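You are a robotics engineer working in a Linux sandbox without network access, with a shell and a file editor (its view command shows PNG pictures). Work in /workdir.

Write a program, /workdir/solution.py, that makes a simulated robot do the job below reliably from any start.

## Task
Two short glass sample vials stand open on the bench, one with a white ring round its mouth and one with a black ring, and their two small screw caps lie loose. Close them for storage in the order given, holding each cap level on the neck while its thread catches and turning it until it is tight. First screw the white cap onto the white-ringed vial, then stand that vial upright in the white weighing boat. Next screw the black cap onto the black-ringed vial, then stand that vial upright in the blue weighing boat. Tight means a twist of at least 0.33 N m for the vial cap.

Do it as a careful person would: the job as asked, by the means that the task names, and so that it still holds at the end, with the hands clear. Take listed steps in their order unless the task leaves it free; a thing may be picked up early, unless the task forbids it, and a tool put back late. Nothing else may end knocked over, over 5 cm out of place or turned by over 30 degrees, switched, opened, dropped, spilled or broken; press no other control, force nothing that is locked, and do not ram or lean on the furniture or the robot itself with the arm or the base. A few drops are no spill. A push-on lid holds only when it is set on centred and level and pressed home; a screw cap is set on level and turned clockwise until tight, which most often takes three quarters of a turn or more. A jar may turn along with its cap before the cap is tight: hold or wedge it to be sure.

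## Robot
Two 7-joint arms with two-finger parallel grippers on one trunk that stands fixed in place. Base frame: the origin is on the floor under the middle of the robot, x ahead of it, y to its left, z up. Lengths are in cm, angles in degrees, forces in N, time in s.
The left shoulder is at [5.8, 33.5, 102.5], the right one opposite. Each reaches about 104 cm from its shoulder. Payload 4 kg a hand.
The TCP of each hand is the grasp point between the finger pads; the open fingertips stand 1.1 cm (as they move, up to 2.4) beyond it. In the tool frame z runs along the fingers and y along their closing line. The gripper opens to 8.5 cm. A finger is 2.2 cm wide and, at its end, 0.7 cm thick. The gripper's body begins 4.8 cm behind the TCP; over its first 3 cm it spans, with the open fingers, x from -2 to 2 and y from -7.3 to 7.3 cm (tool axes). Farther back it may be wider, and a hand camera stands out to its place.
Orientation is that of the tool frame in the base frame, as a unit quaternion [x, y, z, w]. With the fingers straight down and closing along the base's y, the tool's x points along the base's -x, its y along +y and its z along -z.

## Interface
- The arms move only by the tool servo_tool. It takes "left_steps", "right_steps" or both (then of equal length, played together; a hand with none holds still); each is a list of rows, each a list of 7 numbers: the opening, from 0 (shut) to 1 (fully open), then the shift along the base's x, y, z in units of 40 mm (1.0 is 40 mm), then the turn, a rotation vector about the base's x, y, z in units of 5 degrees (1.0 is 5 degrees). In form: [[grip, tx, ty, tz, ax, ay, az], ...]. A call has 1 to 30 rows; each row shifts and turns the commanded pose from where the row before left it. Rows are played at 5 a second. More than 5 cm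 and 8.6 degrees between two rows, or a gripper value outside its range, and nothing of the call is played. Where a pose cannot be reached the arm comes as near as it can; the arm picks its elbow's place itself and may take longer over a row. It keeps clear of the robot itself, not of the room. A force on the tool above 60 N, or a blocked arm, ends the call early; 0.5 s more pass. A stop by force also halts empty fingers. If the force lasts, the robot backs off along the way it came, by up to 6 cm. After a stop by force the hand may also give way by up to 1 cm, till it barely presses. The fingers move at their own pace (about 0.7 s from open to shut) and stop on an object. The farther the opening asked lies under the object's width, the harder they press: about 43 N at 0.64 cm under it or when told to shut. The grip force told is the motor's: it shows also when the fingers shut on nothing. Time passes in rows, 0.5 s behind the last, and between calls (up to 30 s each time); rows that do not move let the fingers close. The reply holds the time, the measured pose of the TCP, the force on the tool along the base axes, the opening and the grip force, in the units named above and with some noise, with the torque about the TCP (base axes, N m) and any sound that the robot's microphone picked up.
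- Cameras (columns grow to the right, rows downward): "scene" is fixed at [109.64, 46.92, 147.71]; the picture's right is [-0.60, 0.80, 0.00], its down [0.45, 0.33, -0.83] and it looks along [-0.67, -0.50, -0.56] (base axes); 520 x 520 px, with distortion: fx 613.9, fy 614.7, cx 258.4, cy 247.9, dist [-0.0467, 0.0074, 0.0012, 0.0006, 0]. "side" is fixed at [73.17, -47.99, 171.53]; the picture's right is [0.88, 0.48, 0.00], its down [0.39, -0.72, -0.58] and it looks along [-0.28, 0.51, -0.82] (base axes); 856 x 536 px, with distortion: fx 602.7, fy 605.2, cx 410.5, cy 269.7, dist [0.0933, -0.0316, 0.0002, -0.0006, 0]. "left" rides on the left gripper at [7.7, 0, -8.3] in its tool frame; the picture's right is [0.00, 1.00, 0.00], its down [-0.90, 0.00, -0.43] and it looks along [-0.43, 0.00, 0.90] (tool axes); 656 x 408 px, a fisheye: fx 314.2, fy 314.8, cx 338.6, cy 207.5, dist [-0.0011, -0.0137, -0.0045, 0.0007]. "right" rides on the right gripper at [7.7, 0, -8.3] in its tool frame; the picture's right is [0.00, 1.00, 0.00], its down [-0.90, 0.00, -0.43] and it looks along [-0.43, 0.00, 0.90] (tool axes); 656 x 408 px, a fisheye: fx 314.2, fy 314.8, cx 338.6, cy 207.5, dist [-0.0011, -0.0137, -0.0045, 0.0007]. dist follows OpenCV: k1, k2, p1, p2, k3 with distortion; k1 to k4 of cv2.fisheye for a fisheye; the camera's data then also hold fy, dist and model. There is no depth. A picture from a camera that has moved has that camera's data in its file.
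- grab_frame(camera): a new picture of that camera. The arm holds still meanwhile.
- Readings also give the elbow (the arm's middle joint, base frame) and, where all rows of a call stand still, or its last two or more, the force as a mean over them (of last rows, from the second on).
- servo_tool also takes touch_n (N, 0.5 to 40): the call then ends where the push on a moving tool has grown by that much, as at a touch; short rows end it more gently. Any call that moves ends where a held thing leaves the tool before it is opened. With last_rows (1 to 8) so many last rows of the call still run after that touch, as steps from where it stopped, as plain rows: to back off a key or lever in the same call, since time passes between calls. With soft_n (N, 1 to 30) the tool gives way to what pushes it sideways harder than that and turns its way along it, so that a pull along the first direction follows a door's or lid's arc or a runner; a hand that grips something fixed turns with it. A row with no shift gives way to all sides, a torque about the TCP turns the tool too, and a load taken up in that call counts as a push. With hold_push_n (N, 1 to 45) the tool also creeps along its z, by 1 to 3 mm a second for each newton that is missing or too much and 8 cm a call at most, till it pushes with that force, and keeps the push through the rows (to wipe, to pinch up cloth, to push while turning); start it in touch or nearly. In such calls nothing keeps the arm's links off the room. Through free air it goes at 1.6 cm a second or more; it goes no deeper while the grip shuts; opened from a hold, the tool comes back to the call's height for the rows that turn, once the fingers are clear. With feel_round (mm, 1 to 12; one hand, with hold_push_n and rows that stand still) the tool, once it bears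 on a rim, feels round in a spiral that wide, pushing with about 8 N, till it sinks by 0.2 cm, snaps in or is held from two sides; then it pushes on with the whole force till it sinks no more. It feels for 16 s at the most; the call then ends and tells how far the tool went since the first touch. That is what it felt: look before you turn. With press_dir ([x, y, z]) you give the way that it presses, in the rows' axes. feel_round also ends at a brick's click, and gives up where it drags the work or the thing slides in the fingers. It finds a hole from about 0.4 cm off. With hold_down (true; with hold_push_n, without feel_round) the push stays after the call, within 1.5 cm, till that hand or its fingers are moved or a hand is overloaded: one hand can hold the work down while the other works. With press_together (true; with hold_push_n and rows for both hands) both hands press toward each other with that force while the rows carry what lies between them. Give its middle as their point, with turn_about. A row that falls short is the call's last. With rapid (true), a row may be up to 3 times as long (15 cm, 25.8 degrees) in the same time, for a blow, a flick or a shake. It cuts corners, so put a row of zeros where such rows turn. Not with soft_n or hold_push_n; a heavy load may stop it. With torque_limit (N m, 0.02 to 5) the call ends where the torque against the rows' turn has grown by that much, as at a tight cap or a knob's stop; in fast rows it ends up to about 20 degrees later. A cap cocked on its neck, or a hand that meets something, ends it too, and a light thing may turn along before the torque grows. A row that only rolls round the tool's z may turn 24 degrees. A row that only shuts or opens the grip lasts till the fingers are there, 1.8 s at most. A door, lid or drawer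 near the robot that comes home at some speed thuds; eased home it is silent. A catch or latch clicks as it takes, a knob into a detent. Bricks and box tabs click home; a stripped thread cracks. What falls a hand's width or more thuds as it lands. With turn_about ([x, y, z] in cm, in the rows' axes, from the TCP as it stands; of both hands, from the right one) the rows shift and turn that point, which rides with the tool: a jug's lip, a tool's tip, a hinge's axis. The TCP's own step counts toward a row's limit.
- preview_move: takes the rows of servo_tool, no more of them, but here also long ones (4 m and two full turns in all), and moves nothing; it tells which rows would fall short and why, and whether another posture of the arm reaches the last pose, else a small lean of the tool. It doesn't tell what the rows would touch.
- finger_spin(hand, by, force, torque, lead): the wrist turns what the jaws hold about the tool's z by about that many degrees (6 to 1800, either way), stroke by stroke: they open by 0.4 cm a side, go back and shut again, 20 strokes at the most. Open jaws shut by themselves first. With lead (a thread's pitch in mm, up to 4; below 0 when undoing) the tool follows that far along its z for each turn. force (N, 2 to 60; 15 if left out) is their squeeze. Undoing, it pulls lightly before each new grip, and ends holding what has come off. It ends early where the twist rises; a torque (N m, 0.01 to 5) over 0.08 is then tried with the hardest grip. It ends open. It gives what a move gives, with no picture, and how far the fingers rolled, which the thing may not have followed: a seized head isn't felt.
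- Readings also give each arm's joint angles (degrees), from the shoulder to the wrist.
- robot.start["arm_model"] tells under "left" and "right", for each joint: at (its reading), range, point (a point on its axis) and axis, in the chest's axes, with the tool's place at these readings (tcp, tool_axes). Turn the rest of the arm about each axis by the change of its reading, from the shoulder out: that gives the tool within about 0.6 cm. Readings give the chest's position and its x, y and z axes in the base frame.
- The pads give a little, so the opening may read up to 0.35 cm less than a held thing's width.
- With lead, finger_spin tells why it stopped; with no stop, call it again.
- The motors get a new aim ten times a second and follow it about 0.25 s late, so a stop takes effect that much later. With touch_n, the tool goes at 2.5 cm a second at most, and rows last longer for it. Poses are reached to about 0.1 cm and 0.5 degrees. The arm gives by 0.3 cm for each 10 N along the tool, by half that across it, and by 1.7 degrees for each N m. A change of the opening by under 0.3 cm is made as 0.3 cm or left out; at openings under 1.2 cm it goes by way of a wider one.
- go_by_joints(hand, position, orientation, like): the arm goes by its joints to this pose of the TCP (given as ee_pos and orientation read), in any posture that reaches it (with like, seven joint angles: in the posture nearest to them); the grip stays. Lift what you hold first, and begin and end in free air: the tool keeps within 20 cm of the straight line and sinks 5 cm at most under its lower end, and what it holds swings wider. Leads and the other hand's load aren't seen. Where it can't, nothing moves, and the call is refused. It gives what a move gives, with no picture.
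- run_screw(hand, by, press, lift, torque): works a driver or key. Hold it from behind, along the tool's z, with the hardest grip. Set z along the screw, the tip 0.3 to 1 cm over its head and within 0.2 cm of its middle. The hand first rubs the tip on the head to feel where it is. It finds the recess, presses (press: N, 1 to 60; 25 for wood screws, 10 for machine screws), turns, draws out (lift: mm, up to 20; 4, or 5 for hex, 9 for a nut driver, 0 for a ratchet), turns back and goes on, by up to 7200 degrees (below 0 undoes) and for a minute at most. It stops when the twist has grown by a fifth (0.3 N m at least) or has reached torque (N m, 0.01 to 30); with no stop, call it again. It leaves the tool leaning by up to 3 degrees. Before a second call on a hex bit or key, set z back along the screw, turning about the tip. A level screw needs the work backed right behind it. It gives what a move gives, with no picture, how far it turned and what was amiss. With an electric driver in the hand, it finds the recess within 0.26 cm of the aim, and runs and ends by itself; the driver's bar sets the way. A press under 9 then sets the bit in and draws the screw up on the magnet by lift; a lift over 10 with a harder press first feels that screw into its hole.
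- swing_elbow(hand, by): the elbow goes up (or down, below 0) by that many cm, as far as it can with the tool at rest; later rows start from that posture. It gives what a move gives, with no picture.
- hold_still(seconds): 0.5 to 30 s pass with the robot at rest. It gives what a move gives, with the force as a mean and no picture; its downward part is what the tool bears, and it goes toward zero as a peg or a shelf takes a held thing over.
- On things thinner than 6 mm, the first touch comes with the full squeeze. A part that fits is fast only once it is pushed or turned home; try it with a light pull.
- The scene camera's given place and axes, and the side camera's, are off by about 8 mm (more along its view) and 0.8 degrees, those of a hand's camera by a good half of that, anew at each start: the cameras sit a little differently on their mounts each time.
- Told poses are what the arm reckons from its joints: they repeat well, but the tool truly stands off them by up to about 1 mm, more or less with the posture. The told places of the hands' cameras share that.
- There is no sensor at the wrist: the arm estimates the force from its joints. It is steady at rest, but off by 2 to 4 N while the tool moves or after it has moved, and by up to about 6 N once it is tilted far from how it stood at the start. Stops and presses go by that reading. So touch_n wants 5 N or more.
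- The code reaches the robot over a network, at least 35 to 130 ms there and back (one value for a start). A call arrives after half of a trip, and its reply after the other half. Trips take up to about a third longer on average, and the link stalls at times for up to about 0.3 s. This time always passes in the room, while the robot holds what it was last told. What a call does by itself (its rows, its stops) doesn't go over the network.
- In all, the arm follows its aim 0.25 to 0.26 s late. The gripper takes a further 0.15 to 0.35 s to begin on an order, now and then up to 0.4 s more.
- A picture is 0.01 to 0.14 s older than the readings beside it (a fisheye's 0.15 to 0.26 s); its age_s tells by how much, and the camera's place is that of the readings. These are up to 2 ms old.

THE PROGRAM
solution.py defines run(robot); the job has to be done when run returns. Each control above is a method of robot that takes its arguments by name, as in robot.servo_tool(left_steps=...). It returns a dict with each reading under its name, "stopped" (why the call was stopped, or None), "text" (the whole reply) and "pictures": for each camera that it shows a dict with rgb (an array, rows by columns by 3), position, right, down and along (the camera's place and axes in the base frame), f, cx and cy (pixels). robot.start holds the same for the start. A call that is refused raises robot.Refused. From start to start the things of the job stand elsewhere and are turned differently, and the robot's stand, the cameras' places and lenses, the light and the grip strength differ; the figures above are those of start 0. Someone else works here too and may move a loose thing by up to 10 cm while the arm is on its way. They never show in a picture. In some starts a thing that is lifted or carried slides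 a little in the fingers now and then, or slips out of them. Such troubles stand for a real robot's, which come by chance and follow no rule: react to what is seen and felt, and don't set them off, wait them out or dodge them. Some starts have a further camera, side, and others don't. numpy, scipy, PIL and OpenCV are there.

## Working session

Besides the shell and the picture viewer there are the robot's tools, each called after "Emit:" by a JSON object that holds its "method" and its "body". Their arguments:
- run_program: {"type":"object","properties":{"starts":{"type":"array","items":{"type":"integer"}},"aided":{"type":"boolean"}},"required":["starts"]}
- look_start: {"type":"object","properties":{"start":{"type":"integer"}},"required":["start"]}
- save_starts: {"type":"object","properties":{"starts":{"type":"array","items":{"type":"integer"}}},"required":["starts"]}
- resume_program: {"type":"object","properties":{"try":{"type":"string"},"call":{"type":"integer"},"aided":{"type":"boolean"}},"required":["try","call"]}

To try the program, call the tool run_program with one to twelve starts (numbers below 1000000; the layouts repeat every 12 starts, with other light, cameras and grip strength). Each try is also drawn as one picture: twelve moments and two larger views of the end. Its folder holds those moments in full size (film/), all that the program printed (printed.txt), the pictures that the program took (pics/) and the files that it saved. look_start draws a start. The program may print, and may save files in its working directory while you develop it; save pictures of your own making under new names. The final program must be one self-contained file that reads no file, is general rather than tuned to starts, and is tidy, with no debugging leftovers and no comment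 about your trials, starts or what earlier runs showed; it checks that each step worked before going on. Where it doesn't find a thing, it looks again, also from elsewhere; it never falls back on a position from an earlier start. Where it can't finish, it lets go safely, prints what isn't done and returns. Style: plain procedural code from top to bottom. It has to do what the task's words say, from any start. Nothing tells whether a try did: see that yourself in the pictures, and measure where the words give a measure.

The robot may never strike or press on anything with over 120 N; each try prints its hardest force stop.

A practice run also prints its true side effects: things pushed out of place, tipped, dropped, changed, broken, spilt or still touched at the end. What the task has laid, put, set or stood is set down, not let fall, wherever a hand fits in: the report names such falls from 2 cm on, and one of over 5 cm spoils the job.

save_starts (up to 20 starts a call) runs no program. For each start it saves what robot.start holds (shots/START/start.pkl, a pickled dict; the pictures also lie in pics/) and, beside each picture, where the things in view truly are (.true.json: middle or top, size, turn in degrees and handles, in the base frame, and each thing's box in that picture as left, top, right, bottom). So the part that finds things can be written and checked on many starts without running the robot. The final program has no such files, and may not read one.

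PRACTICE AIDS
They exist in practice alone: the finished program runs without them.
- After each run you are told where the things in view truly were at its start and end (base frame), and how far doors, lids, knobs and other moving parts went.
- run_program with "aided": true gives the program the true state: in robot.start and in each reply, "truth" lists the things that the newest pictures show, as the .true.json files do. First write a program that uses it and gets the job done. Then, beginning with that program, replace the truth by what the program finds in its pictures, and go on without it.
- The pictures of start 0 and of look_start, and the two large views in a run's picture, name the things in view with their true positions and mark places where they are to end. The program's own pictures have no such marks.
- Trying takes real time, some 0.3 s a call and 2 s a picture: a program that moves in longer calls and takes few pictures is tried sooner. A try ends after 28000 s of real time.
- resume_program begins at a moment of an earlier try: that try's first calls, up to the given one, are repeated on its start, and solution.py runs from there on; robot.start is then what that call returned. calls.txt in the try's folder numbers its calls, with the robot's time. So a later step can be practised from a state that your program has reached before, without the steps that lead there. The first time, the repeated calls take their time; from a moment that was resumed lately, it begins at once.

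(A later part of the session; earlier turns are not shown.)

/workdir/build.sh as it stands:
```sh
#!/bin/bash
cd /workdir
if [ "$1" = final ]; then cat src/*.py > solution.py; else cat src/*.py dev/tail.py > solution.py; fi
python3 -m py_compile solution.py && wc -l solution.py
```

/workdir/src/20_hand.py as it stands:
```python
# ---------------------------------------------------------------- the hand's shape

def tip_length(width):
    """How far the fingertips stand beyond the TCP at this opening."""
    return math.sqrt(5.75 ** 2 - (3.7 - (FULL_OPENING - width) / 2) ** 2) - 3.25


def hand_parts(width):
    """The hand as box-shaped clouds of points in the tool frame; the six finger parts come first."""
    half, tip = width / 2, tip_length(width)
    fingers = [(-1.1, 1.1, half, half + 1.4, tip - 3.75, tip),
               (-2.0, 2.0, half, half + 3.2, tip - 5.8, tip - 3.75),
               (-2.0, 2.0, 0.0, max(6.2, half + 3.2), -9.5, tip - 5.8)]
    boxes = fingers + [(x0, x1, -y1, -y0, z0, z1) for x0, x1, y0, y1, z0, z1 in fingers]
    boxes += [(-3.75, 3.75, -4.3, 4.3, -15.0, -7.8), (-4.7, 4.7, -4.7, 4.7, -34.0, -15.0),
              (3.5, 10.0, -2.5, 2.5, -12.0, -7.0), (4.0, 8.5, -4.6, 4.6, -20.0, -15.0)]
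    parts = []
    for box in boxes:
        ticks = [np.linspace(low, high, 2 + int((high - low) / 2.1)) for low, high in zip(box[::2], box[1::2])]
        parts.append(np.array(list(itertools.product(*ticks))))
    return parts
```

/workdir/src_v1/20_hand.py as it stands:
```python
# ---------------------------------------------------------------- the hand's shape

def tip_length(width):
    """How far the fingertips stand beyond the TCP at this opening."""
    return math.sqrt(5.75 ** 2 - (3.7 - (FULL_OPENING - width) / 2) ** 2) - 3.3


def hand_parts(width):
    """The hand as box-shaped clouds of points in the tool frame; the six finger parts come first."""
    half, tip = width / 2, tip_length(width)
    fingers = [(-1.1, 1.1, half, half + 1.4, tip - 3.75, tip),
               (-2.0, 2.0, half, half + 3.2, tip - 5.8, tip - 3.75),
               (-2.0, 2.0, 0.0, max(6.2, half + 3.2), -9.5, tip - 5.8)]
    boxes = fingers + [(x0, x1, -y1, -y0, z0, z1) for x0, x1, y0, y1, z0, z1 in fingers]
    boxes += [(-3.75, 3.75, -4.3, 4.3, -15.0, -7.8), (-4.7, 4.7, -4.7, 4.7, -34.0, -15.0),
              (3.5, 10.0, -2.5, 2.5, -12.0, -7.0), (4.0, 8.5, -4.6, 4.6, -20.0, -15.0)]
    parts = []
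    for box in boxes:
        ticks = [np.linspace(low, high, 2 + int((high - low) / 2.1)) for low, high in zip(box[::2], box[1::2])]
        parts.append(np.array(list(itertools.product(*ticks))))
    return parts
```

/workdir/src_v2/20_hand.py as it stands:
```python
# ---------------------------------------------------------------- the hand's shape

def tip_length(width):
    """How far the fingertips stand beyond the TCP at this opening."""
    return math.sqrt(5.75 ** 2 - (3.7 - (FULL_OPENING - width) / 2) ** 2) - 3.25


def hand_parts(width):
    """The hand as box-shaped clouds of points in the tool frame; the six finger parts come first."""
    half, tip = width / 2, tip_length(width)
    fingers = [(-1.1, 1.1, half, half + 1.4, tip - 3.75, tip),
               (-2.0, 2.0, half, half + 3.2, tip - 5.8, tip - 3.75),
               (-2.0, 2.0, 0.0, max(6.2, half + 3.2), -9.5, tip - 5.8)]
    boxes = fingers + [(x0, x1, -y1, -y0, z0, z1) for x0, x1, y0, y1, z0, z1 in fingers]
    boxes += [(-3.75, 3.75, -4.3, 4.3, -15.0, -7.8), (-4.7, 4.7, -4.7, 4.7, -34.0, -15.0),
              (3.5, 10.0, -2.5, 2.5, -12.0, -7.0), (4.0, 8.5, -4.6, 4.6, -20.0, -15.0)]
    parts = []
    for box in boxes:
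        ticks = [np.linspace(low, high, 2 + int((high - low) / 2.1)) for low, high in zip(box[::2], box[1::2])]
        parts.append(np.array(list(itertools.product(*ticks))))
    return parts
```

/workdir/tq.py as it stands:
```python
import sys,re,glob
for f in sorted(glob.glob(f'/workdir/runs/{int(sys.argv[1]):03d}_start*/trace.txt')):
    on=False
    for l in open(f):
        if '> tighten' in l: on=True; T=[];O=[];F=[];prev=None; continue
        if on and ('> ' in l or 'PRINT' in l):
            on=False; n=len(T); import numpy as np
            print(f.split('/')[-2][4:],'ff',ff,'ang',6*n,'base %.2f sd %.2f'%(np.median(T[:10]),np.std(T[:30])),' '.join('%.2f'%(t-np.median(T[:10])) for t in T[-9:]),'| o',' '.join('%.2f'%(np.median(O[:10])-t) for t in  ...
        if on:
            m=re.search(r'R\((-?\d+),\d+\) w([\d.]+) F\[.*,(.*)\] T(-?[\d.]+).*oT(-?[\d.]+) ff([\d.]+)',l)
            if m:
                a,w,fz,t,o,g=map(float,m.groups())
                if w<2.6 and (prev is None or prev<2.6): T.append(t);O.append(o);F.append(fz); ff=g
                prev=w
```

```bash
cd /workdir && python dev/slide.py 17 2>&1 | tail -40; python tq.py 17 2>&1 | cut -c1-220 | tail -30
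```

```text
69 r cap ff44 #282 [-0.11,-0.01,1.98]/0 z88.6 #283 [-0.02,0.06,1.52]/0 z98.4
67 carries
start55 ff 38.6 ang 300 base 0.01 sd 0.05 0.20 0.34 0.46 0.40 0.52 0.56 0.46 0.29 0.42 | o 0.48 0.54 0.56 0.47 0.22 0.26 | Fz -0 5
start55 ff 39.1 ang 324 base 0.14 sd 0.06 0.33 0.36 0.64 0.54 0.52 0.51 0.41 0.44 0.56 | o 0.53 0.43 0.48 0.42 0.46 0.55 | Fz 2 8
start60 ff 36.0 ang 324 base 0.04 sd 0.08 0.39 0.38 0.47 0.39 0.50 0.51 0.45 0.46 0.56 | o 0.14 0.10 0.25 0.14 0.17 0.34 | Fz 1 5
start60 ff 35.5 ang 348 base 0.11 sd 0.11 0.27 0.35 0.24 0.34 0.29 0.42 0.32 0.25 0.50 | o 0.17 0.27 0.30 0.22 0.17 0.33 | Fz -0 6
start61 ff 33.8 ang 300 base 0.04 sd 0.06 0.25 0.23 0.38 0.43 0.38 0.46 0.38 0.36 0.55 | o 0.36 0.36 0.38 0.27 0.32 0.40 | Fz 1 5
start61 ff 33.6 ang 330 base 0.01 sd 0.06 0.33 0.33 0.40 0.69 0.56 0.59 0.39 0.41 0.41 | o 0.60 0.52 0.42 0.36 0.27 0.40 | Fz 1 6
start62 ff 37.9 ang 288 base 0.24 sd 0.09 -0.21 -0.05 0.18 0.14 0.33 0.63 0.40 0.61 0.71 | o 0.60 0.67 0.73 0.80 0.83 0.72 | Fz -1 3
start62 ff 38.0 ang 318 base -0.14 sd 0.08 0.24 0.24 0.57 0.67 0.52 0.43 0.36 0.52 0.66 | o 0.54 0.38 0.52 0.42 0.56 0.64 | Fz -1 4
start63 ff 40.7 ang 294 base 0.05 sd 0.06 0.16 0.28 0.35 0.47 0.51 0.56 0.67 0.58 0.63 | o 0.39 0.48 0.49 0.61 0.55 0.51 | Fz -1 3
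start63 ff 41.1 ang 306 base -0.11 sd 0.07 0.26 0.20 0.32 0.47 0.55 0.69 0.45 0.51 0.47 | o 0.73 0.84 0.89 0.77 0.70 0.83 | Fz -2 4
start64 ff 30.5 ang 294 base 0.06 sd 0.10 0.00 0.32 0.36 0.42 0.28 0.37 0.46 0.38 0.52 | o 0.41 0.37 0.40 0.45 0.48 0.49 | Fz -1 4
start64 ff 30.5 ang 288 base -0.04 sd 0.10 0.01 0.05 0.24 0.41 0.40 0.39 0.48 0.69 0.81 | o -0.07 -0.04 0.00 0.21 0.48 0.55 | Fz -2 4
start65 ff 44.3 ang 276 base -0.07 sd 0.10 0.09 0.01 -0.22 0.07 0.09 0.48 0.57 0.58 0.75 | o 0.07 0.18 0.30 0.43 0.52 0.69 | Fz 0 4
start65 ff 44.3 ang 276 base 0.06 sd 0.07 -0.17 -0.02 -0.01 -0.12 0.09 0.21 0.27 0.29 0.76 | o -0.20 -0.10 -0.04 0.04 0.04 0.43 | Fz -1 3
start66 ff 40.0 ang 282 base 0.06 sd 0.09 0.14 0.12 0.29 0.28 0.41 0.43 0.58 0.43 0.80 | o 0.48 0.59 0.74 0.82 0.79 1.00 | Fz -1 4
start66 ff 40.1 ang 276 base 0.08 sd 0.08 0.04 -0.10 -0.04 -0.17 0.05 0.05 0.10 0.10 0.69 | o 0.04 0.12 0.20 0.24 0.25 0.68 | Fz -1 5
start68 ff 35.7 ang 306 base 0.07 sd 0.07 0.23 0.35 0.22 0.27 0.46 0.55 0.57 0.51 0.42 | o 0.31 0.37 0.40 0.39 0.38 0.27 | Fz -2 4
start68 ff 36.1 ang 288 base -0.08 sd 0.08 0.05 -0.02 0.02 0.09 0.26 0.20 0.42 0.46 0.78 | o 0.42 0.48 0.51 0.70 0.79 0.89 | Fz 0 5
start69 ff 43.4 ang 276 base 0.15 sd 0.09 -0.05 -0.14 -0.10 0.02 0.11 0.34 0.46 0.53 0.64 | o 0.26 0.43 0.56 0.68 0.77 0.98 | Fz 0 2
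start69 ff 44.3 ang 276 base 0.08 sd 0.05 -0.03 -0.05 0.10 -0.04 0.10 0.18 0.25 0.33 0.76 | o 0.01 0.07 0.12 0.18 0.19 0.73 | Fz 2 6
start70 ff 44.2 ang 294 base 0.13 sd 0.04 0.12 0.30 0.38 0.51 0.44 0.50 0.49 0.66 0.70 | o 0.15 0.28 0.32 0.38 0.39 0.50 | Fz -2 4
start70 ff 43.9 ang 306 base 0.01 sd 0.06 0.17 0.21 0.26 0.55 0.58 0.54 0.65 0.61 0.64 | o 0.55 0.57 0.54 0.65 0.72 0.67 | Fz 1 5
start71 ff 43.9 ang 276 base -0.06 sd 0.06 0.01 0.05 0.04 0.11 0.34 0.45 0.58 0.56 0.71 | o 0.23 0.35 0.49 0.61 0.76 0.96 | Fz 1 5
start71 ff 43.8 ang 282 base 0.01 sd 0.06 0.13 -0.11 0.06 0.08 0.20 0.20 0.26 0.60 0.70 | o 0.04 0.10 0.17 0.18 0.54 0.71 | Fz 0 4
```

```bash
cd /workdir && (time python dev/mkset.py 17) 2>&1 | tail -5 && (timeout 500 python dev/t6.py 17) 2>&1 | tail -20
```

```text
55 30 8; 60 23 6; 61 30 8; 62 32 9; 63 30 8; 64 30 8; 65 24 6; 66 32 9; 68 22 5; 69 32 9; 70 22 5; 71 28 7; 
real	0m11.090s
user	0m9.394s
sys	0m1.851s
62 0 missing ['black vial'] 6
black cap     n63 err 0.15 0.51(65/3) 0.57(65/0) score 0.47 0.40(65/0) 0.40(55/5) 0.40(62/0) 0.41(62/4)
black closed  n12 err 0.10 0.26(69/7) 0.41(65/4) score 0.36 0.26(62/7) 0.33(55/6) 0.33(70/3) 0.34(68/3)
black stored  n13 err 0.11 0.24(69/8) 0.24(65/5) score 0.34 0.22(65/5) 0.32(63/7) 0.32(70/4) 0.33(61/7)
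black vial    n62 err 0.11 0.37(65/2) 0.39(65/1) score 0.39 0.20(62/1) 0.22(62/3) 0.25(62/4) 0.26(62/2)
blue boat     n88 err 0.15 0.43(69/1) 0.45(65/0) score 0.54 0.45(71/6) 0.45(61/7) 0.46(65/5) 0.47(55/7)
white boat    n88 err 0.16 0.36(69/2) 0.38(69/4) score 0.45 0.36(62/5) 0.36(69/8) 0.37(62/4) 0.37(62/8)
white cap     n27 err 0.13 0.31(62/2) 0.36(62/0) score 0.63 0.48(62/0) 0.49(62/1) 0.50(60/0) 0.53(62/2)
white closed  n12 err 0.12 0.15(60/1) 0.17(64/3) score 0.55 0.43(55/3) 0.46(62/3) 0.49(60/1) 0.50(61/2)
white stored  n49 err 0.10 0.21(61/5) 0.22(61/4) score 0.40 0.29(60/3) 0.29(69/8) 0.30(60/5) 0.30(60/4)
white vial    n27 err 0.11 0.23(60/0) 0.30(62/1) score 0.47 0.27(62/1) 0.27(62/2) 0.27(62/0) 0.31(60/0)
```

```bash
cd /workdir && ./build.sh final && awk 'length>120' solution.py | wc -l && python -m pyflakes solution.py 2>&1 | head; grep -n "truth\|open(" solution.py; cp solution.py sol_018.bak
```

```text
846 solution.py
0
python3.13: No module named pyflakes
```

Emit:
{"method": "run_program", "body": {"starts": [72,73,74,75,76,77,78,79,80,81,82,83]}}

```text
start 72: the program ran to its end; ended at 522 s after 307 calls; force stops 0; side effects: none; picture: runs/018_start72/film.png
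truly, at the start (base frame, cm): vial middle [63.5, 26.4, 89.0], turned -28.0 degrees; weighing boat middle [76.6, 10.6, 87.0], turned -144.0 degrees; vial middle [56.7, -28.8, 89.0], turned -7.0 degrees; weighing boat middle [60.3, 2.4, 87.0], turned -30.0 degrees; vial cap middle [67.0, -18.0, 86.6], turned -90.0 degrees; vial cap middle [67.0, 18.0, 86.6], turned -90.0 degrees
truly, at the end (base frame, cm): vial middle [76.6, 10.6, 89.4], turned -38.0 degrees; weighing boat middle [76.6, 10.6, 87.0], turned -144.0 degrees; vial middle [60.7, 2.6, 89.4], turned 19.0 degrees; weighing boat middle [60.3, 2.4, 87.0], turned -30.0 degrees; vial cap middle [85.0, 50.0, 95.3], turned -90.0 degrees; tall vial middle [85.0, 50.0, 90.8], turned -90.0 degrees; stirring rod middle [83.0, -30.0, 86.3], turned -88.0 degrees; teaspoon middle [84.0, 28.0, 86.7], turned -86.0 degrees; vial cap middle [60.7, 2.6, 92.1], turned -8.0 degrees; vial cap middle [76.6, 10.6, 92.1], turned 79.0 degrees
truly, parts that move: balance tare button slides from 0 (shut) to 2 (open) mm: -0 at the start, -0 to -0 on the way, -0 at the end; pellet press power button slides from 0 (shut) to 2 (open) mm: -0 at the start, -0 to -0 on the way, -0 at the end; pellet press release button slides from 0 (shut) to 2 (open) mm: -0 at the start, -0 to -0 on the way, -0 at the end; pellet press start button slides from 0 (shut) to 2 (open) mm: -0 at the start, -0 to -0 on the way, -0 at the end; pellet press guard door turns from 0 (shut) to 115 (open) degrees: 0 at the start, 0 to 0 on the way, 0 at the end; mixer cup slides from 0 (shut) to 3 (open) mm: -0 at the start, -0 to -0 on the way, -0 at the end; balance right door slides from 0 (shut) to 150 (open) mm: 0 at the start, 0 to 0 on the way, 0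 at the end; top bench unit drawer slides from 0 (shut) to 475 (open) mm: 0 at the start, 0 to 0 on the way, 0 at the end
Both vials are closed tight and stand in their boats.

start 73: the program ran to its end; ended at 741 s after 441 calls; force stops 0; side effects: none; picture: runs/018_start73/film.png
truly, at the start (base frame, cm): vial middle [64.8, 25.2, 89.0], turned -164.0 degrees; weighing boat middle [85.1, 6.7, 87.0], turned 97.0 degrees; vial middle [73.0, 18.7, 89.0], turned 123.0 degrees; weighing boat middle [86.8, 19.4, 87.0], turned 163.0 degrees; vial cap middle [77.0, 23.0, 86.6], turned -90.0 degrees
truly, at the end (base frame, cm): vial middle [85.2, 6.6, 89.4], turned 166.0 degrees; weighing boat middle [85.1, 6.7, 87.0], turned 97.0 degrees; vial middle [86.8, 19.3, 89.4], turned 102.0 degrees; weighing boat middle [86.8, 19.4, 87.0], turned 163.0 degrees
truly, parts that move: pellet press power button slides from 0 (shut) to 2 (open) mm: -0 at the start, -0 to -0 on the way, -0 at the end; mixer cup slides from 0 (shut) to 3 (open) mm: -0 at the start, -0 to -0 on the way, -0 at the end; balance tare button slides from 0 (shut) to 2 (open) mm: -0 at the start, -0 to -0 on the way, -0 at the end; pellet press release button slides from 0 (shut) to 2 (open) mm: -0 at the start, -0 to -0 on the way, -0 at the end; pellet press start button slides from 0 (shut) to 2 (open) mm: -0 at the start, -0 to -0 on the way, -0 at the end; pellet press guard door turns from 0 (shut) to 115 (open) degrees: 0 at the start, 0 to 0 on the way, 0 at the end; balance left door slides from 0 (shut) to 150 (open) mm: 0 at the start, 0 to 0 on the way, 0 at the end
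Setback: the black closed has been moved.
Both vials are closed tight and stand in their boats.

start 74: the program ran to its end; ended at 693 s after 410 calls; force stops 0; side effects: none; picture: runs/018_start74/film.png
truly, at the start (base frame, cm): vial middle [79.4, 0.1, 89.0], turned 163.0 degrees; weighing boat middle [79.3, -9.0, 87.0], turned -33.0 degrees; vial middle [68.5, 2.0, 89.0], turned 127.0 degrees; weighing boat middle [77.9, -25.6, 87.0], turned 142.0 degrees
truly, at the end (base frame, cm): vial middle [79.4, -9.0, 89.4], turned 152.0 degrees; weighing boat middle [79.3, -8.9, 87.0], turned -33.0 degrees; vial middle [78.1, -25.7, 89.4], turned 102.0 degrees; weighing boat middle [77.9, -25.6, 87.0], turned 142.0 degrees; vial cap middle [78.1, -25.7, 92.1], turned -35.0 degrees; vial cap middle [90.0, 50.0, 95.3], turned -90.0 degrees
truly, parts that move: balance tare button slides from 0 (shut) to 2 (open) mm: -0 at the start, -0 to -0 on the way, -0 at the end; pellet press power button slides from 0 (shut) to 2 (open) mm: -0 at the start, -0 to -0 on the way, -0 at the end; pellet press release button slides from 0 (shut) to 2 (open) mm: -0 at the start, -0 to -0 on the way, -0 at the end; pellet press start button slides from 0 (shut) to 2 (open) mm: -0 at the start, -0 to -0 on the way, -0 at the end; pellet press guard door turns from 0 (shut) to 115 (open) degrees: 0 at the start, 0 to 0 on the way, 0 at the end; mixer cup slides from 0 (shut) to 3 (open) mm: -0 at the start, -0 to -0 on the way, -0 at the end; balance right door slides from 0 (shut) to 150 (open) mm: 0 at the start, 0 to 0 on the way, 0 at the end; pellet press ram slides from 0 (shut) to 10 (open) mm: -0 at the start, -0 to -0 on the way, -0 at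 the end
Both vials are closed tight and stand in their boats.

start 75: the program ran to its end; ended at 621 s after 352 calls; force stops 0; side effects: none; picture: runs/018_start75/film.png
truly, at the start (base frame, cm): vial middle [73.5, -0.5, 89.0], turned 101.0 degrees; weighing boat middle [83.7, -4.4, 87.0], turned 164.0 degrees; vial middle [63.3, -21.7, 89.0], turned -59.0 degrees; weighing boat middle [76.0, -14.6, 87.0], turned -176.0 degrees
truly, at the end (base frame, cm): vial middle [83.8, -4.3, 89.4], turned 92.0 degrees; weighing boat middle [83.7, -4.4, 87.0], turned 165.0 degrees; vial middle [76.2, -14.6, 89.4], turned -59.0 degrees; weighing boat middle [76.0, -14.6, 87.0], turned -176.0 degrees; vial cap middle [76.2, -14.6, 92.1], turned -23.0 degrees; vial cap middle [90.0, 45.0, 95.3], turned -90.0 degrees; tall vial middle [90.0, 45.0, 90.8], turned -90.0 degrees
truly, parts that move: pellet press power button slides from 0 (shut) to 2 (open) mm: -0 at the start, -0 to -0 on the way, -0 at the end; balance tare button slides from 0 (shut) to 2 (open) mm: -0 at the start, -0 to -0 on the way, -0 at the end; pellet press release button slides from 0 (shut) to 2 (open) mm: -0 at the start, -0 to -0 on the way, -0 at the end; mixer cup slides from 0 (shut) to 3 (open) mm: -0 at the start, -0 to -0 on the way, -0 at the end; pellet press start button slides from 0 (shut) to 2 (open) mm: -0 at the start, -0 to -0 on the way, -0 at the end; pellet press guard door turns from 0 (shut) to 115 (open) degrees: 0 at the start, 0 to 0 on the way, 0 at the end; balance right door slides from 0 (shut) to 150 (open) mm: 0 at the start, 0 to 0 on the way, 0 at the end; pellet press ram slides from 0 (shut) to 10 (open) mm: -0 at the start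, -0 to -0 on the way, -0 at the end
Both vials are closed tight and stand in their boats.

start 76: the program ran to its end; ended at 717 s after 413 calls; force stops 0; side effects: none; picture: runs/018_start76/film.png
truly, at the start (base frame, cm): vial middle [83.8, -2.0, 89.0], turned -50.0 degrees; weighing boat middle [62.8, 21.5, 87.0], turned 25.0 degrees; vial middle [61.0, 10.7, 89.0], turned 64.0 degrees; weighing boat middle [74.8, 3.9, 87.0], turned -66.0 degrees; vial cap middle [72.0, -18.0, 86.6], turned -90.0 degrees; vial cap middle [72.0, 18.0, 86.6], turned -90.0 degrees
truly, at the end (base frame, cm): vial middle [62.9, 21.6, 89.4], turned -29.0 degrees; weighing boat middle [62.8, 21.5, 87.0], turned 25.0 degrees; vial middle [74.9, 3.8, 89.4], turned 51.0 degrees; weighing boat middle [74.7, 3.9, 87.0], turned -65.0 degrees; vial cap middle [62.9, 21.6, 92.1], turned -50.0 degrees; vial cap middle [90.0, 50.0, 95.3], turned -90.0 degrees
truly, parts that move: balance tare button slides from 0 (shut) to 2 (open) mm: -0 at the start, -0 to -0 on the way, -0 at the end; pellet press power button slides from 0 (shut) to 2 (open) mm: -0 at the start, -0 to -0 on the way, -0 at the end; pellet press release button slides from 0 (shut) to 2 (open) mm: -0 at the start, -0 to -0 on the way, -0 at the end; pellet press start button slides from 0 (shut) to 2 (open) mm: -0 at the start, -0 to -0 on the way, -0 at the end; pellet press guard door turns from 0 (shut) to 115 (open) degrees: 0 at the start, 0 to 0 on the way, 0 at the end; mixer cup slides from 0 (shut) to 3 (open) mm: -0 at the start, -0 to -0 on the way, -0 at the end
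Setback: the black cap is not where it was seen.
Both vials are closed tight and stand in their boats.

start 77: the program ran to its end; ended at 557 s after 335 calls; force stops 0; side effects: none; picture: runs/018_start77/film.png
truly, at the start (base frame, cm): vial middle [63.9, 8.0, 89.0], turned 126.0 degrees; weighing boat middle [57.0, 9.7, 87.0], turned -94.0 degrees; vial middle [56.0, -2.4, 89.0], turned 121.0 degrees; weighing boat middle [69.0, -6.0, 87.0], turned 116.0 degrees; vial cap middle [67.0, 18.0, 86.6], turned -90.0 degrees; vial cap middle [67.0, -18.0, 86.6], turned -90.0 degrees
truly, at the end (base frame, cm): vial middle [57.6, 8.7, 89.4], turned 101.0 degrees; weighing boat middle [57.4, 8.6, 87.0], turned -91.0 degrees; vial middle [69.1, -5.9, 89.4], turned 92.0 degrees; weighing boat middle [69.0, -6.0, 87.0], turned 116.0 degrees; vial cap middle [57.6, 8.7, 92.1], turned 107.0 degrees; vial cap middle [85.0, 50.0, 95.3], turned -90.0 degrees; tall vial middle [85.0, 50.0, 90.8], turned -90.0 degrees; stirring rod middle [83.0, -30.0, 86.3], turned -88.0 degrees; teaspoon middle [84.0, 28.0, 86.7], turned -86.0 degrees; vial cap middle [69.1, -5.9, 92.1], turned -18.0 degrees
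truly, parts that move: pellet press power button slides from 0 (shut) to 2 (open) mm: -0 at the start, -0 to -0 on the way, -0 at the end; balance tare button slides from 0 (shut) to 2 (open) mm: -0 at the start, -0 to -0 on the way, -0 at the end; pellet press release button slides from 0 (shut) to 2 (open) mm: -0 at the start, -0 to -0 on the way, -0 at the end; pellet press start button slides from 0 (shut) to 2 (open) mm: -0 at the start, -0 to -0 on the way, -0 at the end; pellet press guard door turns from 0 (shut) to 115 (open) degrees: 0 at the start, 0 to 0 on the way, 0 at the end; mixer cup slides from 0 (shut) to 3 (open) mm: -0 at the start, -0 to -0 on the way, -0 at the end; balance right door slides from 0 (shut) to 150 (open) mm: 0 at the start, 0 to 0 on the way, 0 at the end
Both vials are closed tight and stand in their boats.

start 78: the program ran to its end; ended at 643 s after 378 calls; force stops 0; side effects: none; picture: runs/018_start78/film.png
truly, at the start (base frame, cm): vial middle [76.8, 9.5, 89.0], turned -50.0 degrees; weighing boat middle [74.0, -1.6, 87.0], turned 129.0 degrees; vial middle [59.7, -14.9, 89.0], turned -53.0 degrees; weighing boat middle [62.4, -6.7, 87.0], turned -115.0 degrees
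truly, at the end (base frame, cm): vial middle [74.0, -1.7, 89.4], turned -78.0 degrees; weighing boat middle [74.0, -1.6, 87.0], turned 129.0 degrees; vial middle [62.4, -6.7, 89.4], turned -53.0 degrees; weighing boat middle [62.4, -6.7, 87.0], turned -115.0 degrees; vial cap middle [62.4, -6.7, 92.1], turned 10.0 degrees; vial cap middle [90.0, 45.0, 95.3], turned -90.0 degrees; tall vial middle [90.0, 45.0, 90.8], turned -90.0 degrees
truly, parts that move: pellet press power button slides from 0 (shut) to 2 (open) mm: -0 at the start, -0 to -0 on the way, -0 at the end; balance tare button slides from 0 (shut) to 2 (open) mm: -0 at the start, -0 to -0 on the way, -0 at the end; pellet press release button slides from 0 (shut) to 2 (open) mm: -0 at the start, -0 to -0 on the way, -0 at the end; mixer cup slides from 0 (shut) to 3 (open) mm: -0 at the start, -0 to -0 on the way, -0 at the end; pellet press start button slides from 0 (shut) to 2 (open) mm: -0 at the start, -0 to -0 on the way, -0 at the end; pellet press guard door turns from 0 (shut) to 115 (open) degrees: 0 at the start, 0 to 0 on the way, 0 at the end; balance right door slides from 0 (shut) to 150 (open) mm: 0 at the start, 0 to 0 on the way, 0 at the end; pellet press ram slides from 0 (shut) to 10 (open) mm: -0 at the start, -0 to -0 on the way, -0 at the end
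Both vials are closed tight and stand in their boats.

start 79: the program ran to its end; ended at 678 s after 408 calls; force stops 0; side effects: none; picture: runs/018_start79/film.png
truly, at the start (base frame, cm): vial middle [80.5, 17.1, 89.0], turned 14.0 degrees; weighing boat middle [77.7, -3.0, 87.0], turned -137.0 degrees; vial middle [65.1, -7.3, 89.0], turned 165.0 degrees; weighing boat middle [79.7, -17.2, 87.0], turned -130.0 degrees
truly, at the end (base frame, cm): vial middle [77.8, -3.0, 89.4], turned -23.0 degrees; weighing boat middle [77.7, -3.0, 87.0], turned -137.0 degrees; vial middle [80.0, -17.3, 89.4], turned 147.0 degrees; weighing boat middle [79.7, -17.2, 87.0], turned -130.0 degrees; vial cap middle [80.0, -17.3, 92.1], turned -31.0 degrees; vial cap middle [90.0, 45.0, 95.3], turned -90.0 degrees; tall vial middle [90.0, 45.0, 90.8], turned -90.0 degrees
truly, parts that move: pellet press power button slides from 0 (shut) to 2 (open) mm: -0 at the start, -0 to -0 on the way, -0 at the end; balance tare button slides from 0 (shut) to 2 (open) mm: -0 at the start, -0 to -0 on the way, -0 at the end; pellet press release button slides from 0 (shut) to 2 (open) mm: -0 at the start, -0 to -0 on the way, -0 at the end; mixer cup slides from 0 (shut) to 3 (open) mm: -0 at the start, -0 to -0 on the way, -0 at the end; pellet press start button slides from 0 (shut) to 2 (open) mm: -0 at the start, -0 to -0 on the way, -0 at the end; pellet press guard door turns from 0 (shut) to 115 (open) degrees: 0 at the start, 0 to 0 on the way, 0 at the end; balance right door slides from 0 (shut) to 150 (open) mm: 0 at the start, 0 to 0 on the way, 0 at the end; balance sliding lid slides from 0 (shut) to 150 (open) mm: 0 at the start, 0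 to 0 on the way, 0 at the end
Both vials are closed tight and stand in their boats.

start 80: the program ran to its end; ended at 513 s after 308 calls; force stops 0; side effects: none; picture: runs/018_start80/film.png
truly, at the start (base frame, cm): vial middle [69.5, 22.2, 89.0], turned 3.0 degrees; weighing boat middle [63.7, 6.8, 87.0], turned 128.0 degrees; vial middle [67.9, -28.4, 89.0], turned 150.0 degrees; weighing boat middle [67.9, -8.2, 87.0], turned 74.0 degrees; vial cap middle [67.0, -18.0, 86.6], turned -90.0 degrees
truly, at the end (base frame, cm): vial middle [63.8, 6.7, 89.4], turned -11.0 degrees; weighing boat middle [63.7, 6.8, 87.0], turned 128.0 degrees; vial middle [68.0, -8.3, 89.4], turned 164.0 degrees; weighing boat middle [67.9, -8.2, 87.0], turned 74.0 degrees; vial cap middle [85.0, 50.0, 95.3], turned -90.0 degrees; tall vial middle [85.0, 50.0, 90.8], turned -90.0 degrees; vial cap middle [63.8, 6.7, 92.1], turned -4.0 degrees; vial cap middle [68.0, -8.3, 92.1], turned -13.0 degrees; stirring rod middle [83.0, -30.0, 86.3], turned -88.0 degrees; teaspoon middle [84.0, 28.0, 86.7], turned -86.0 degrees
truly, parts that move: balance tare button slides from 0 (shut) to 2 (open) mm: -0 at the start, -0 to -0 on the way, -0 at the end; pellet press power button slides from 0 (shut) to 2 (open) mm: -0 at the start, -0 to -0 on the way, -0 at the end; pellet press release button slides from 0 (shut) to 2 (open) mm: -0 at the start, -0 to -0 on the way, -0 at the end; pellet press start button slides from 0 (shut) to 2 (open) mm: -0 at the start, -0 to -0 on the way, -0 at the end; pellet press guard door turns from 0 (shut) to 115 (open) degrees: 0 at the start, 0 to 0 on the way, 0 at the end; mixer cup slides from 0 (shut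) to 3 (open) mm: -0 at the start, -0 to -0 on the way, -0 at the end; balance right door slides from 0 (shut) to 150 (open) mm: 0 at the start, 0 to 0 on the way, 0 at the end; pellet press ram slides from 0 (shut) to 10 (open) mm: -0 at the start, -0 to -0 on the way, -0 at the end
Both vials are closed tight and stand in their boats.

start 81: the program ran to its end; ended at 703 s after 420 calls; force stops 0; side effects: none; picture: runs/018_start81/film.png
truly, at the start (base frame, cm): vial middle [74.1, 2.1, 89.0], turned -60.0 degrees; weighing boat middle [84.6, 5.8, 87.0], turned 153.0 degrees; vial middle [79.3, -15.4, 89.0], turned -122.0 degrees; weighing boat middle [62.9, -5.1, 87.0], turned -179.0 degrees; vial cap middle [72.0, 23.0, 86.6], turned -90.0 degrees; vial cap middle [72.0, -13.0, 86.6], turned -90.0 degrees
truly, at the end (base frame, cm): vial middle [84.6, 5.8, 89.4], turned -69.0 degrees; weighing boat middle [84.7, 5.8, 87.0], turned 154.0 degrees; vial middle [63.2, -5.0, 89.4], turned -127.0 degrees; weighing boat middle [62.9, -5.1, 87.0], turned -179.0 degrees; vial cap middle [63.2, -5.0, 92.1], turned -29.0 degrees; vial cap middle [90.0, 55.0, 95.3], turned -90.0 degrees
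truly, parts that move: balance tare button slides from 0 (shut) to 2 (open) mm: -0 at the start, -0 to -0 on the way, -0 at the end; pellet press power button slides from 0 (shut) to 2 (open) mm: -0 at the start, -0 to -0 on the way, -0 at the end; pellet press release button slides from 0 (shut) to 2 (open) mm: -0 at the start, -0 to -0 on the way, -0 at the end; pellet press start button slides from 0 (shut) to 2 (open) mm: -0 at the start, -0 to -0 on the way, -0 at the end; mixer cup slides from 0 (shut) to 3 (open) mm: -0 at the start, -0 to -0 on the way, -0 at the end; pellet press guard door turns from 0 (shut) to 115 (open) degrees: 0 at the start, 0 to 0 on the way, 0 at the end; pellet press ram slides from 0 (shut) to 10 (open) mm: -0 at the start, -0 to -0 on the way, -0 at the end
Both vials are closed tight and stand in their boats.

start 82: the program ran to its end; ended at 492 s after 305 calls; force stops 0; side effects: none; picture: runs/018_start82/film.png
truly, at the start (base frame, cm): vial middle [55.7, 28.0, 89.0], turned 134.0 degrees; weighing boat middle [70.6, 7.6, 87.0], turned 96.0 degrees; vial middle [65.9, -23.8, 89.0], turned -84.0 degrees; weighing boat middle [73.5, -1.8, 87.0], turned -179.0 degrees; vial cap middle [67.0, -18.0, 86.6], turned -90.0 degrees; vial cap middle [67.0, 18.0, 86.6], turned -90.0 degrees
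truly, at the end (base frame, cm): vial middle [70.9, 7.4, 89.4], turned 109.0 degrees; weighing boat middle [70.6, 7.6, 87.0], turned 96.0 degrees; vial middle [73.6, -1.7, 89.4], turned -75.0 degrees; weighing boat middle [73.5, -1.8, 87.0], turned -179.0 degrees; vial cap middle [85.0, 50.0, 95.3], turned -90.0 degrees; tall vial middle [85.0, 50.0, 90.8], turned -90.0 degrees; stirring rod middle [83.0, -30.0, 86.3], turned -88.0 degrees; vial cap middle [70.9, 7.4, 92.1], turned 69.0 degrees; teaspoon middle [84.0, 28.0, 86.7], turned -86.0 degrees
truly, parts that move: balance tare button slides from 0 (shut) to 2 (open) mm: -0 at the start, -0 to -0 on the way, -0 at the end; pellet press power button slides from 0 (shut) to 2 (open) mm: -0 at the start, -0 to -0 on the way, -0 at the end; pellet press release button slides from 0 (shut) to 2 (open) mm: -0 at the start, -0 to -0 on the way, -0 at the end; pellet press start button slides from 0 (shut) to 2 (open) mm: -0 at the start, -0 to -0 on the way, -0 at the end; pellet press guard door turns from 0 (shut) to 115 (open) degrees: 0 at the start, 0 to 0 on the way, 0 at the end; mixer cup slides from 0 (shut) to 3 (open) mm: -0 at the start, -0 to -0 on the way, -0 at the end; balance right door slides from 0 (shut) to 150 (open) mm: 0 at the start, 0 to 0 on the way, 0 at the end; pellet press ram slides from 0 (shut) to 10 (open) mm: -0 at the start, -0 to -0 on the way, -0 at the end
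Both vials are closed tight and stand in their boats.

start 83: the program ran to its end; ended at 607 s after 366 calls; force stops 0; side effects: none; picture: runs/018_start83/film.png
truly, at the start (base frame, cm): vial middle [65.5, 37.3, 89.0], turned -88.0 degrees; weighing boat middle [76.4, 6.4, 87.0], turned -163.0 degrees; vial middle [63.5, -18.0, 89.0], turned 100.0 degrees; weighing boat middle [80.7, 16.4, 87.0], turned 96.0 degrees; vial cap middle [72.0, -13.0, 86.6], turned -90.0 degrees
truly, at the end (base frame, cm): vial middle [76.5, 6.3, 89.4], turned -113.0 degrees; weighing boat middle [76.4, 6.4, 87.0], turned -163.0 degrees; vial middle [80.9, 16.4, 89.4], turned 120.0 degrees; weighing boat middle [80.7, 16.4, 87.0], turned 96.0 degrees; vial cap middle [80.9, 16.4, 92.1], turned -8.0 degrees; vial cap middle [90.0, 55.0, 95.3], turned -90.0 degrees
truly, parts that move: balance tare button slides from 0 (shut) to 2 (open) mm: -0 at the start, -0 to -0 on the way, -0 at the end; pellet press power button slides from 0 (shut) to 2 (open) mm: -0 at the start, -0 to -0 on the way, -0 at the end; pellet press release button slides from 0 (shut) to 2 (open) mm: -0 at the start, -0 to -0 on the way, -0 at the end; pellet press start button slides from 0 (shut) to 2 (open) mm: -0 at the start, -0 to -0 on the way, -0 at the end; mixer cup slides from 0 (shut) to 3 (open) mm: -0 at the start, -0 to -0 on the way, -0 at the end; pellet press guard door turns from 0 (shut) to 115 (open) degrees: 0 at the start, 0 to 0 on the way, 0 at the end; balance right door slides from 0 (shut) to 150 (open) mm: 0 at the start, 0 to 0 on the way, 0 at the end; top bench unit drawer slides from 0 (shut) to 475 (open) mm: 0 at the start, 0 to 0 on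 the way, 0 at the end
Both vials are closed tight and stand in their boats.
```

View /workdir/runs/018_start73/film.png

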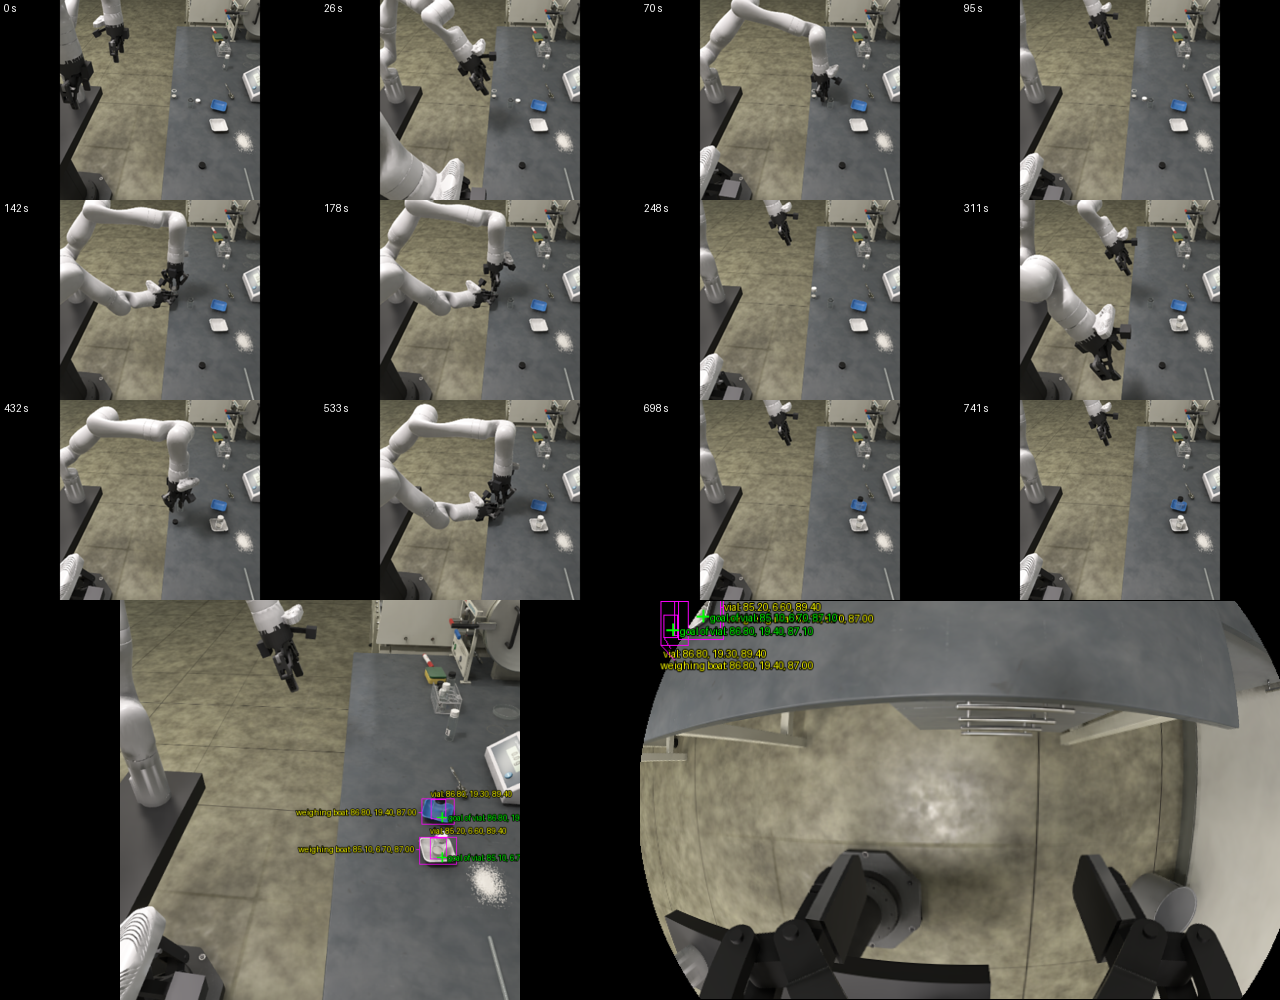

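```bash
cd /workdir && ls runs/018_start73 && ls runs/018_start73/pics | wc -l && ls runs/018_start73/film && grep -n "go_by\|grab" runs/018_start73/calls.txt | tail -60 | cut -c1-150
```

```text
calls.txt
film
film.png
pics
printed.txt
solution.py
204
00_0s.png
01_26s.png
02_70s.png
03_95s.png
04_142s.png
05_178s.png
06_248s.png
07_311s.png
08_432s.png
09_533s.png
10_698s.png
11_741s.png
352:352 590.4 s go_by_joints
353:353 594.6 s go_by_joints
355:355 596.6 s grab_frame
356:356 596.7 s grab_frame
358:358 598.8 s grab_frame
359:359 599.0 s grab_frame
361:361 601.1 s grab_frame
362:362 601.2 s grab_frame
363:363 605.6 s go_by_joints
364:364 608.5 s go_by_joints
365:365 613.7 s go_by_joints
367:367 615.2 s grab_frame
369:369 616.4 s grab_frame
371:371 620.9 s go_by_joints
372:372 622.8 s go_by_joints
373:373 627.2 s go_by_joints
375:375 629.1 s grab_frame
376:376 629.2 s grab_frame
378:378 631.4 s grab_frame
379:379 631.5 s grab_frame
381:381 633.6 s grab_frame
382:382 633.8 s grab_frame
383:383 637.9 s go_by_joints
384:384 641.1 s go_by_joints
385:385 645.6 s go_by_joints
386:386 650.2 s go_by_joints
388:388 651.5 s grab_frame
389:389 651.6 s grab_frame
391:391 653.8 s grab_frame
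392:392 653.9 s grab_frame
394:394 656.0 s grab_frame
395:395 656.2 s grab_frame
396:396 660.7 s go_by_joints
397:397 664.2 s go_by_joints
398:398 672.9 s go_by_joints
400:400 674.4 s grab_frame
402:402 675.6 s grab_frame
407:407 683.4 s grab_frame
409:409 685.0 s grab_frame
415:415 698.4 s go_by_joints
416:416 700.2 s go_by_joints
417:417 704.5 s go_by_joints
419:419 706.6 s grab_frame
420:420 706.7 s grab_frame
422:422 708.9 s grab_frame
423:423 709.0 s grab_frame
425:425 711.1 s grab_frame
426:426 711.2 s grab_frame
427:427 715.8 s go_by_joints
428:428 718.8 s go_by_joints
429:429 723.4 s go_by_joints
430:430 727.5 s go_by_joints
432:432 728.8 s grab_frame
433:433 729.0 s grab_frame
435:435 731.1 s grab_frame
436:436 731.2 s grab_frame
438:438 733.4 s grab_frame
439:439 733.5 s grab_frame
440:440 738.2 s go_by_joints
441:441 741.3 s go_by_joints
```

```bash
cd /workdir && ls runs/018_start73/pics | grep -E "^(367|369|400|402)"; grep -n "go_by\|grab" runs/018_start76/calls.txt | awk '{print $1,$2,$4}' | tr '\n' ';' | sed 's/grab_frame/g/g; s/go_by_joints/J/g' | cut -c1-3000; cat runs/018_start73/pics/369*.json | head -c 900
```

```text
402_right.json
402_right.png
1:1 7.6 J;2:2 15.0 J;3:3 16.9 J;4:4 20.9 J;6:6 22.4 g;7:7 22.4 g;9:9 24.5 g;10:10 24.6 g;12:12 26.6 g;13:13 26.8 g;14:14 30.9 J;15:15 33.5 J;16:16 49.2 J;18:18 50.6 g;20:20 51.7 g;29:29 71.4 J;30:30 73.4 J;31:31 77.6 J;33:33 79.5 g;34:34 79.6 g;36:36 81.7 g;37:37 81.8 g;39:39 83.8 g;40:40 83.9 g;41:41 88.3 J;42:42 91.1 J;43:43 98.6 J;45:45 100.5 g;47:47 101.6 g;52:52 108.4 g;60:60 125.9 J;61:61 127.8 J;62:62 132.0 J;64:64 134.0 g;65:65 134.2 g;67:67 136.2 g;68:68 136.3 g;70:70 138.4 g;71:71 138.4 g;72:72 142.8 J;73:73 145.4 J;74:74 153.4 J;76:76 154.8 g;78:78 155.9 g;83:83 162.8 g;87:87 168.5 g;88:88 174.4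 J;90:90 176.3 g;92:92 177.4 g;97:97 183.2 g;169:169 302.7 J;172:172 312.5 J;173:173 314.3 J;174:174 318.5 J;176:176 320.6 g;177:177 320.7 g;179:179 322.8 g;180:180 322.9 g;182:182 324.9 g;183:183 325.0 g;184:184 329.3 J;185:185 332.0 J;186:186 339.5 J;188:188 340.7 g;190:190 341.8 g;195:195 352.6 g;197:197 354.1 g;203:203 366.9 J;204:204 368.8 J;205:205 372.9 J;207:207 375.0 g;208:208 375.1 g;210:210 377.1 g;211:211 377.2 g;213:213 379.3 g;214:214 379.4 g;215:215 383.6 J;216:216 386.5 J;217:217 393.1 J;219:219 395.0 g;221:221 400.2 J;222:222 402.0 J;223:223 406.4 J;225:225 408.3 g;226:226 408.3 g;228:228 410.4 g;229:229 410.4 g;231:231 412.5 g;232:232 412.6 g;233:233 416.6 J;234:234 419.8 J;235:235 425.8 J;237:237 427.2 g;239:239 428.3 g;244:244 435.2 g;252:252 453.0 J;253:253 454.8 J;254:254 459.1 J;256:256 461.1 g;257:257 461.2 g;259:259 463.2 g;260:260 463.3 g;262:262 465.4 g;263:263 465.5 g;264:264 469.9 J;265:265 472.6 J;266:266 479.1 J;268:268 481.1 g;270:270 482.2 g;275:275 489.2 g;279:279 496.3 g;280:280 502.2 J;282:282 504.1 g;284:284 505.2 g;289:289 511.0 g;366:366 637.1 J;369:369 647.0 J;370:370 648.8 J;371:371 653.0 J;373:373 655.0 g;374:374 655.1 g;376:376 657.2 g;377:377 657.3 g;379:379 659.3 g;380:380 659.4 g;381:381 663.8 J;382:382 666.8 J;383:383 672.3 J;385:385 673.6 g;387:387 674.7 g;392:392 682.3 g;394:394 683.8 g;400:400 696.9 J;401:401 698.7 J;402:402 703.0 J;404:404 705.0 g;405:405 705.1 g;407:407 707.2 g;408:408 707.3 g;410:410 709.3 g;411:411 709.4 g;412:412 713.8 J;413:413 716.8 J;cat: 'runs/018_start73/pics/369*.json': No such file or directory
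```

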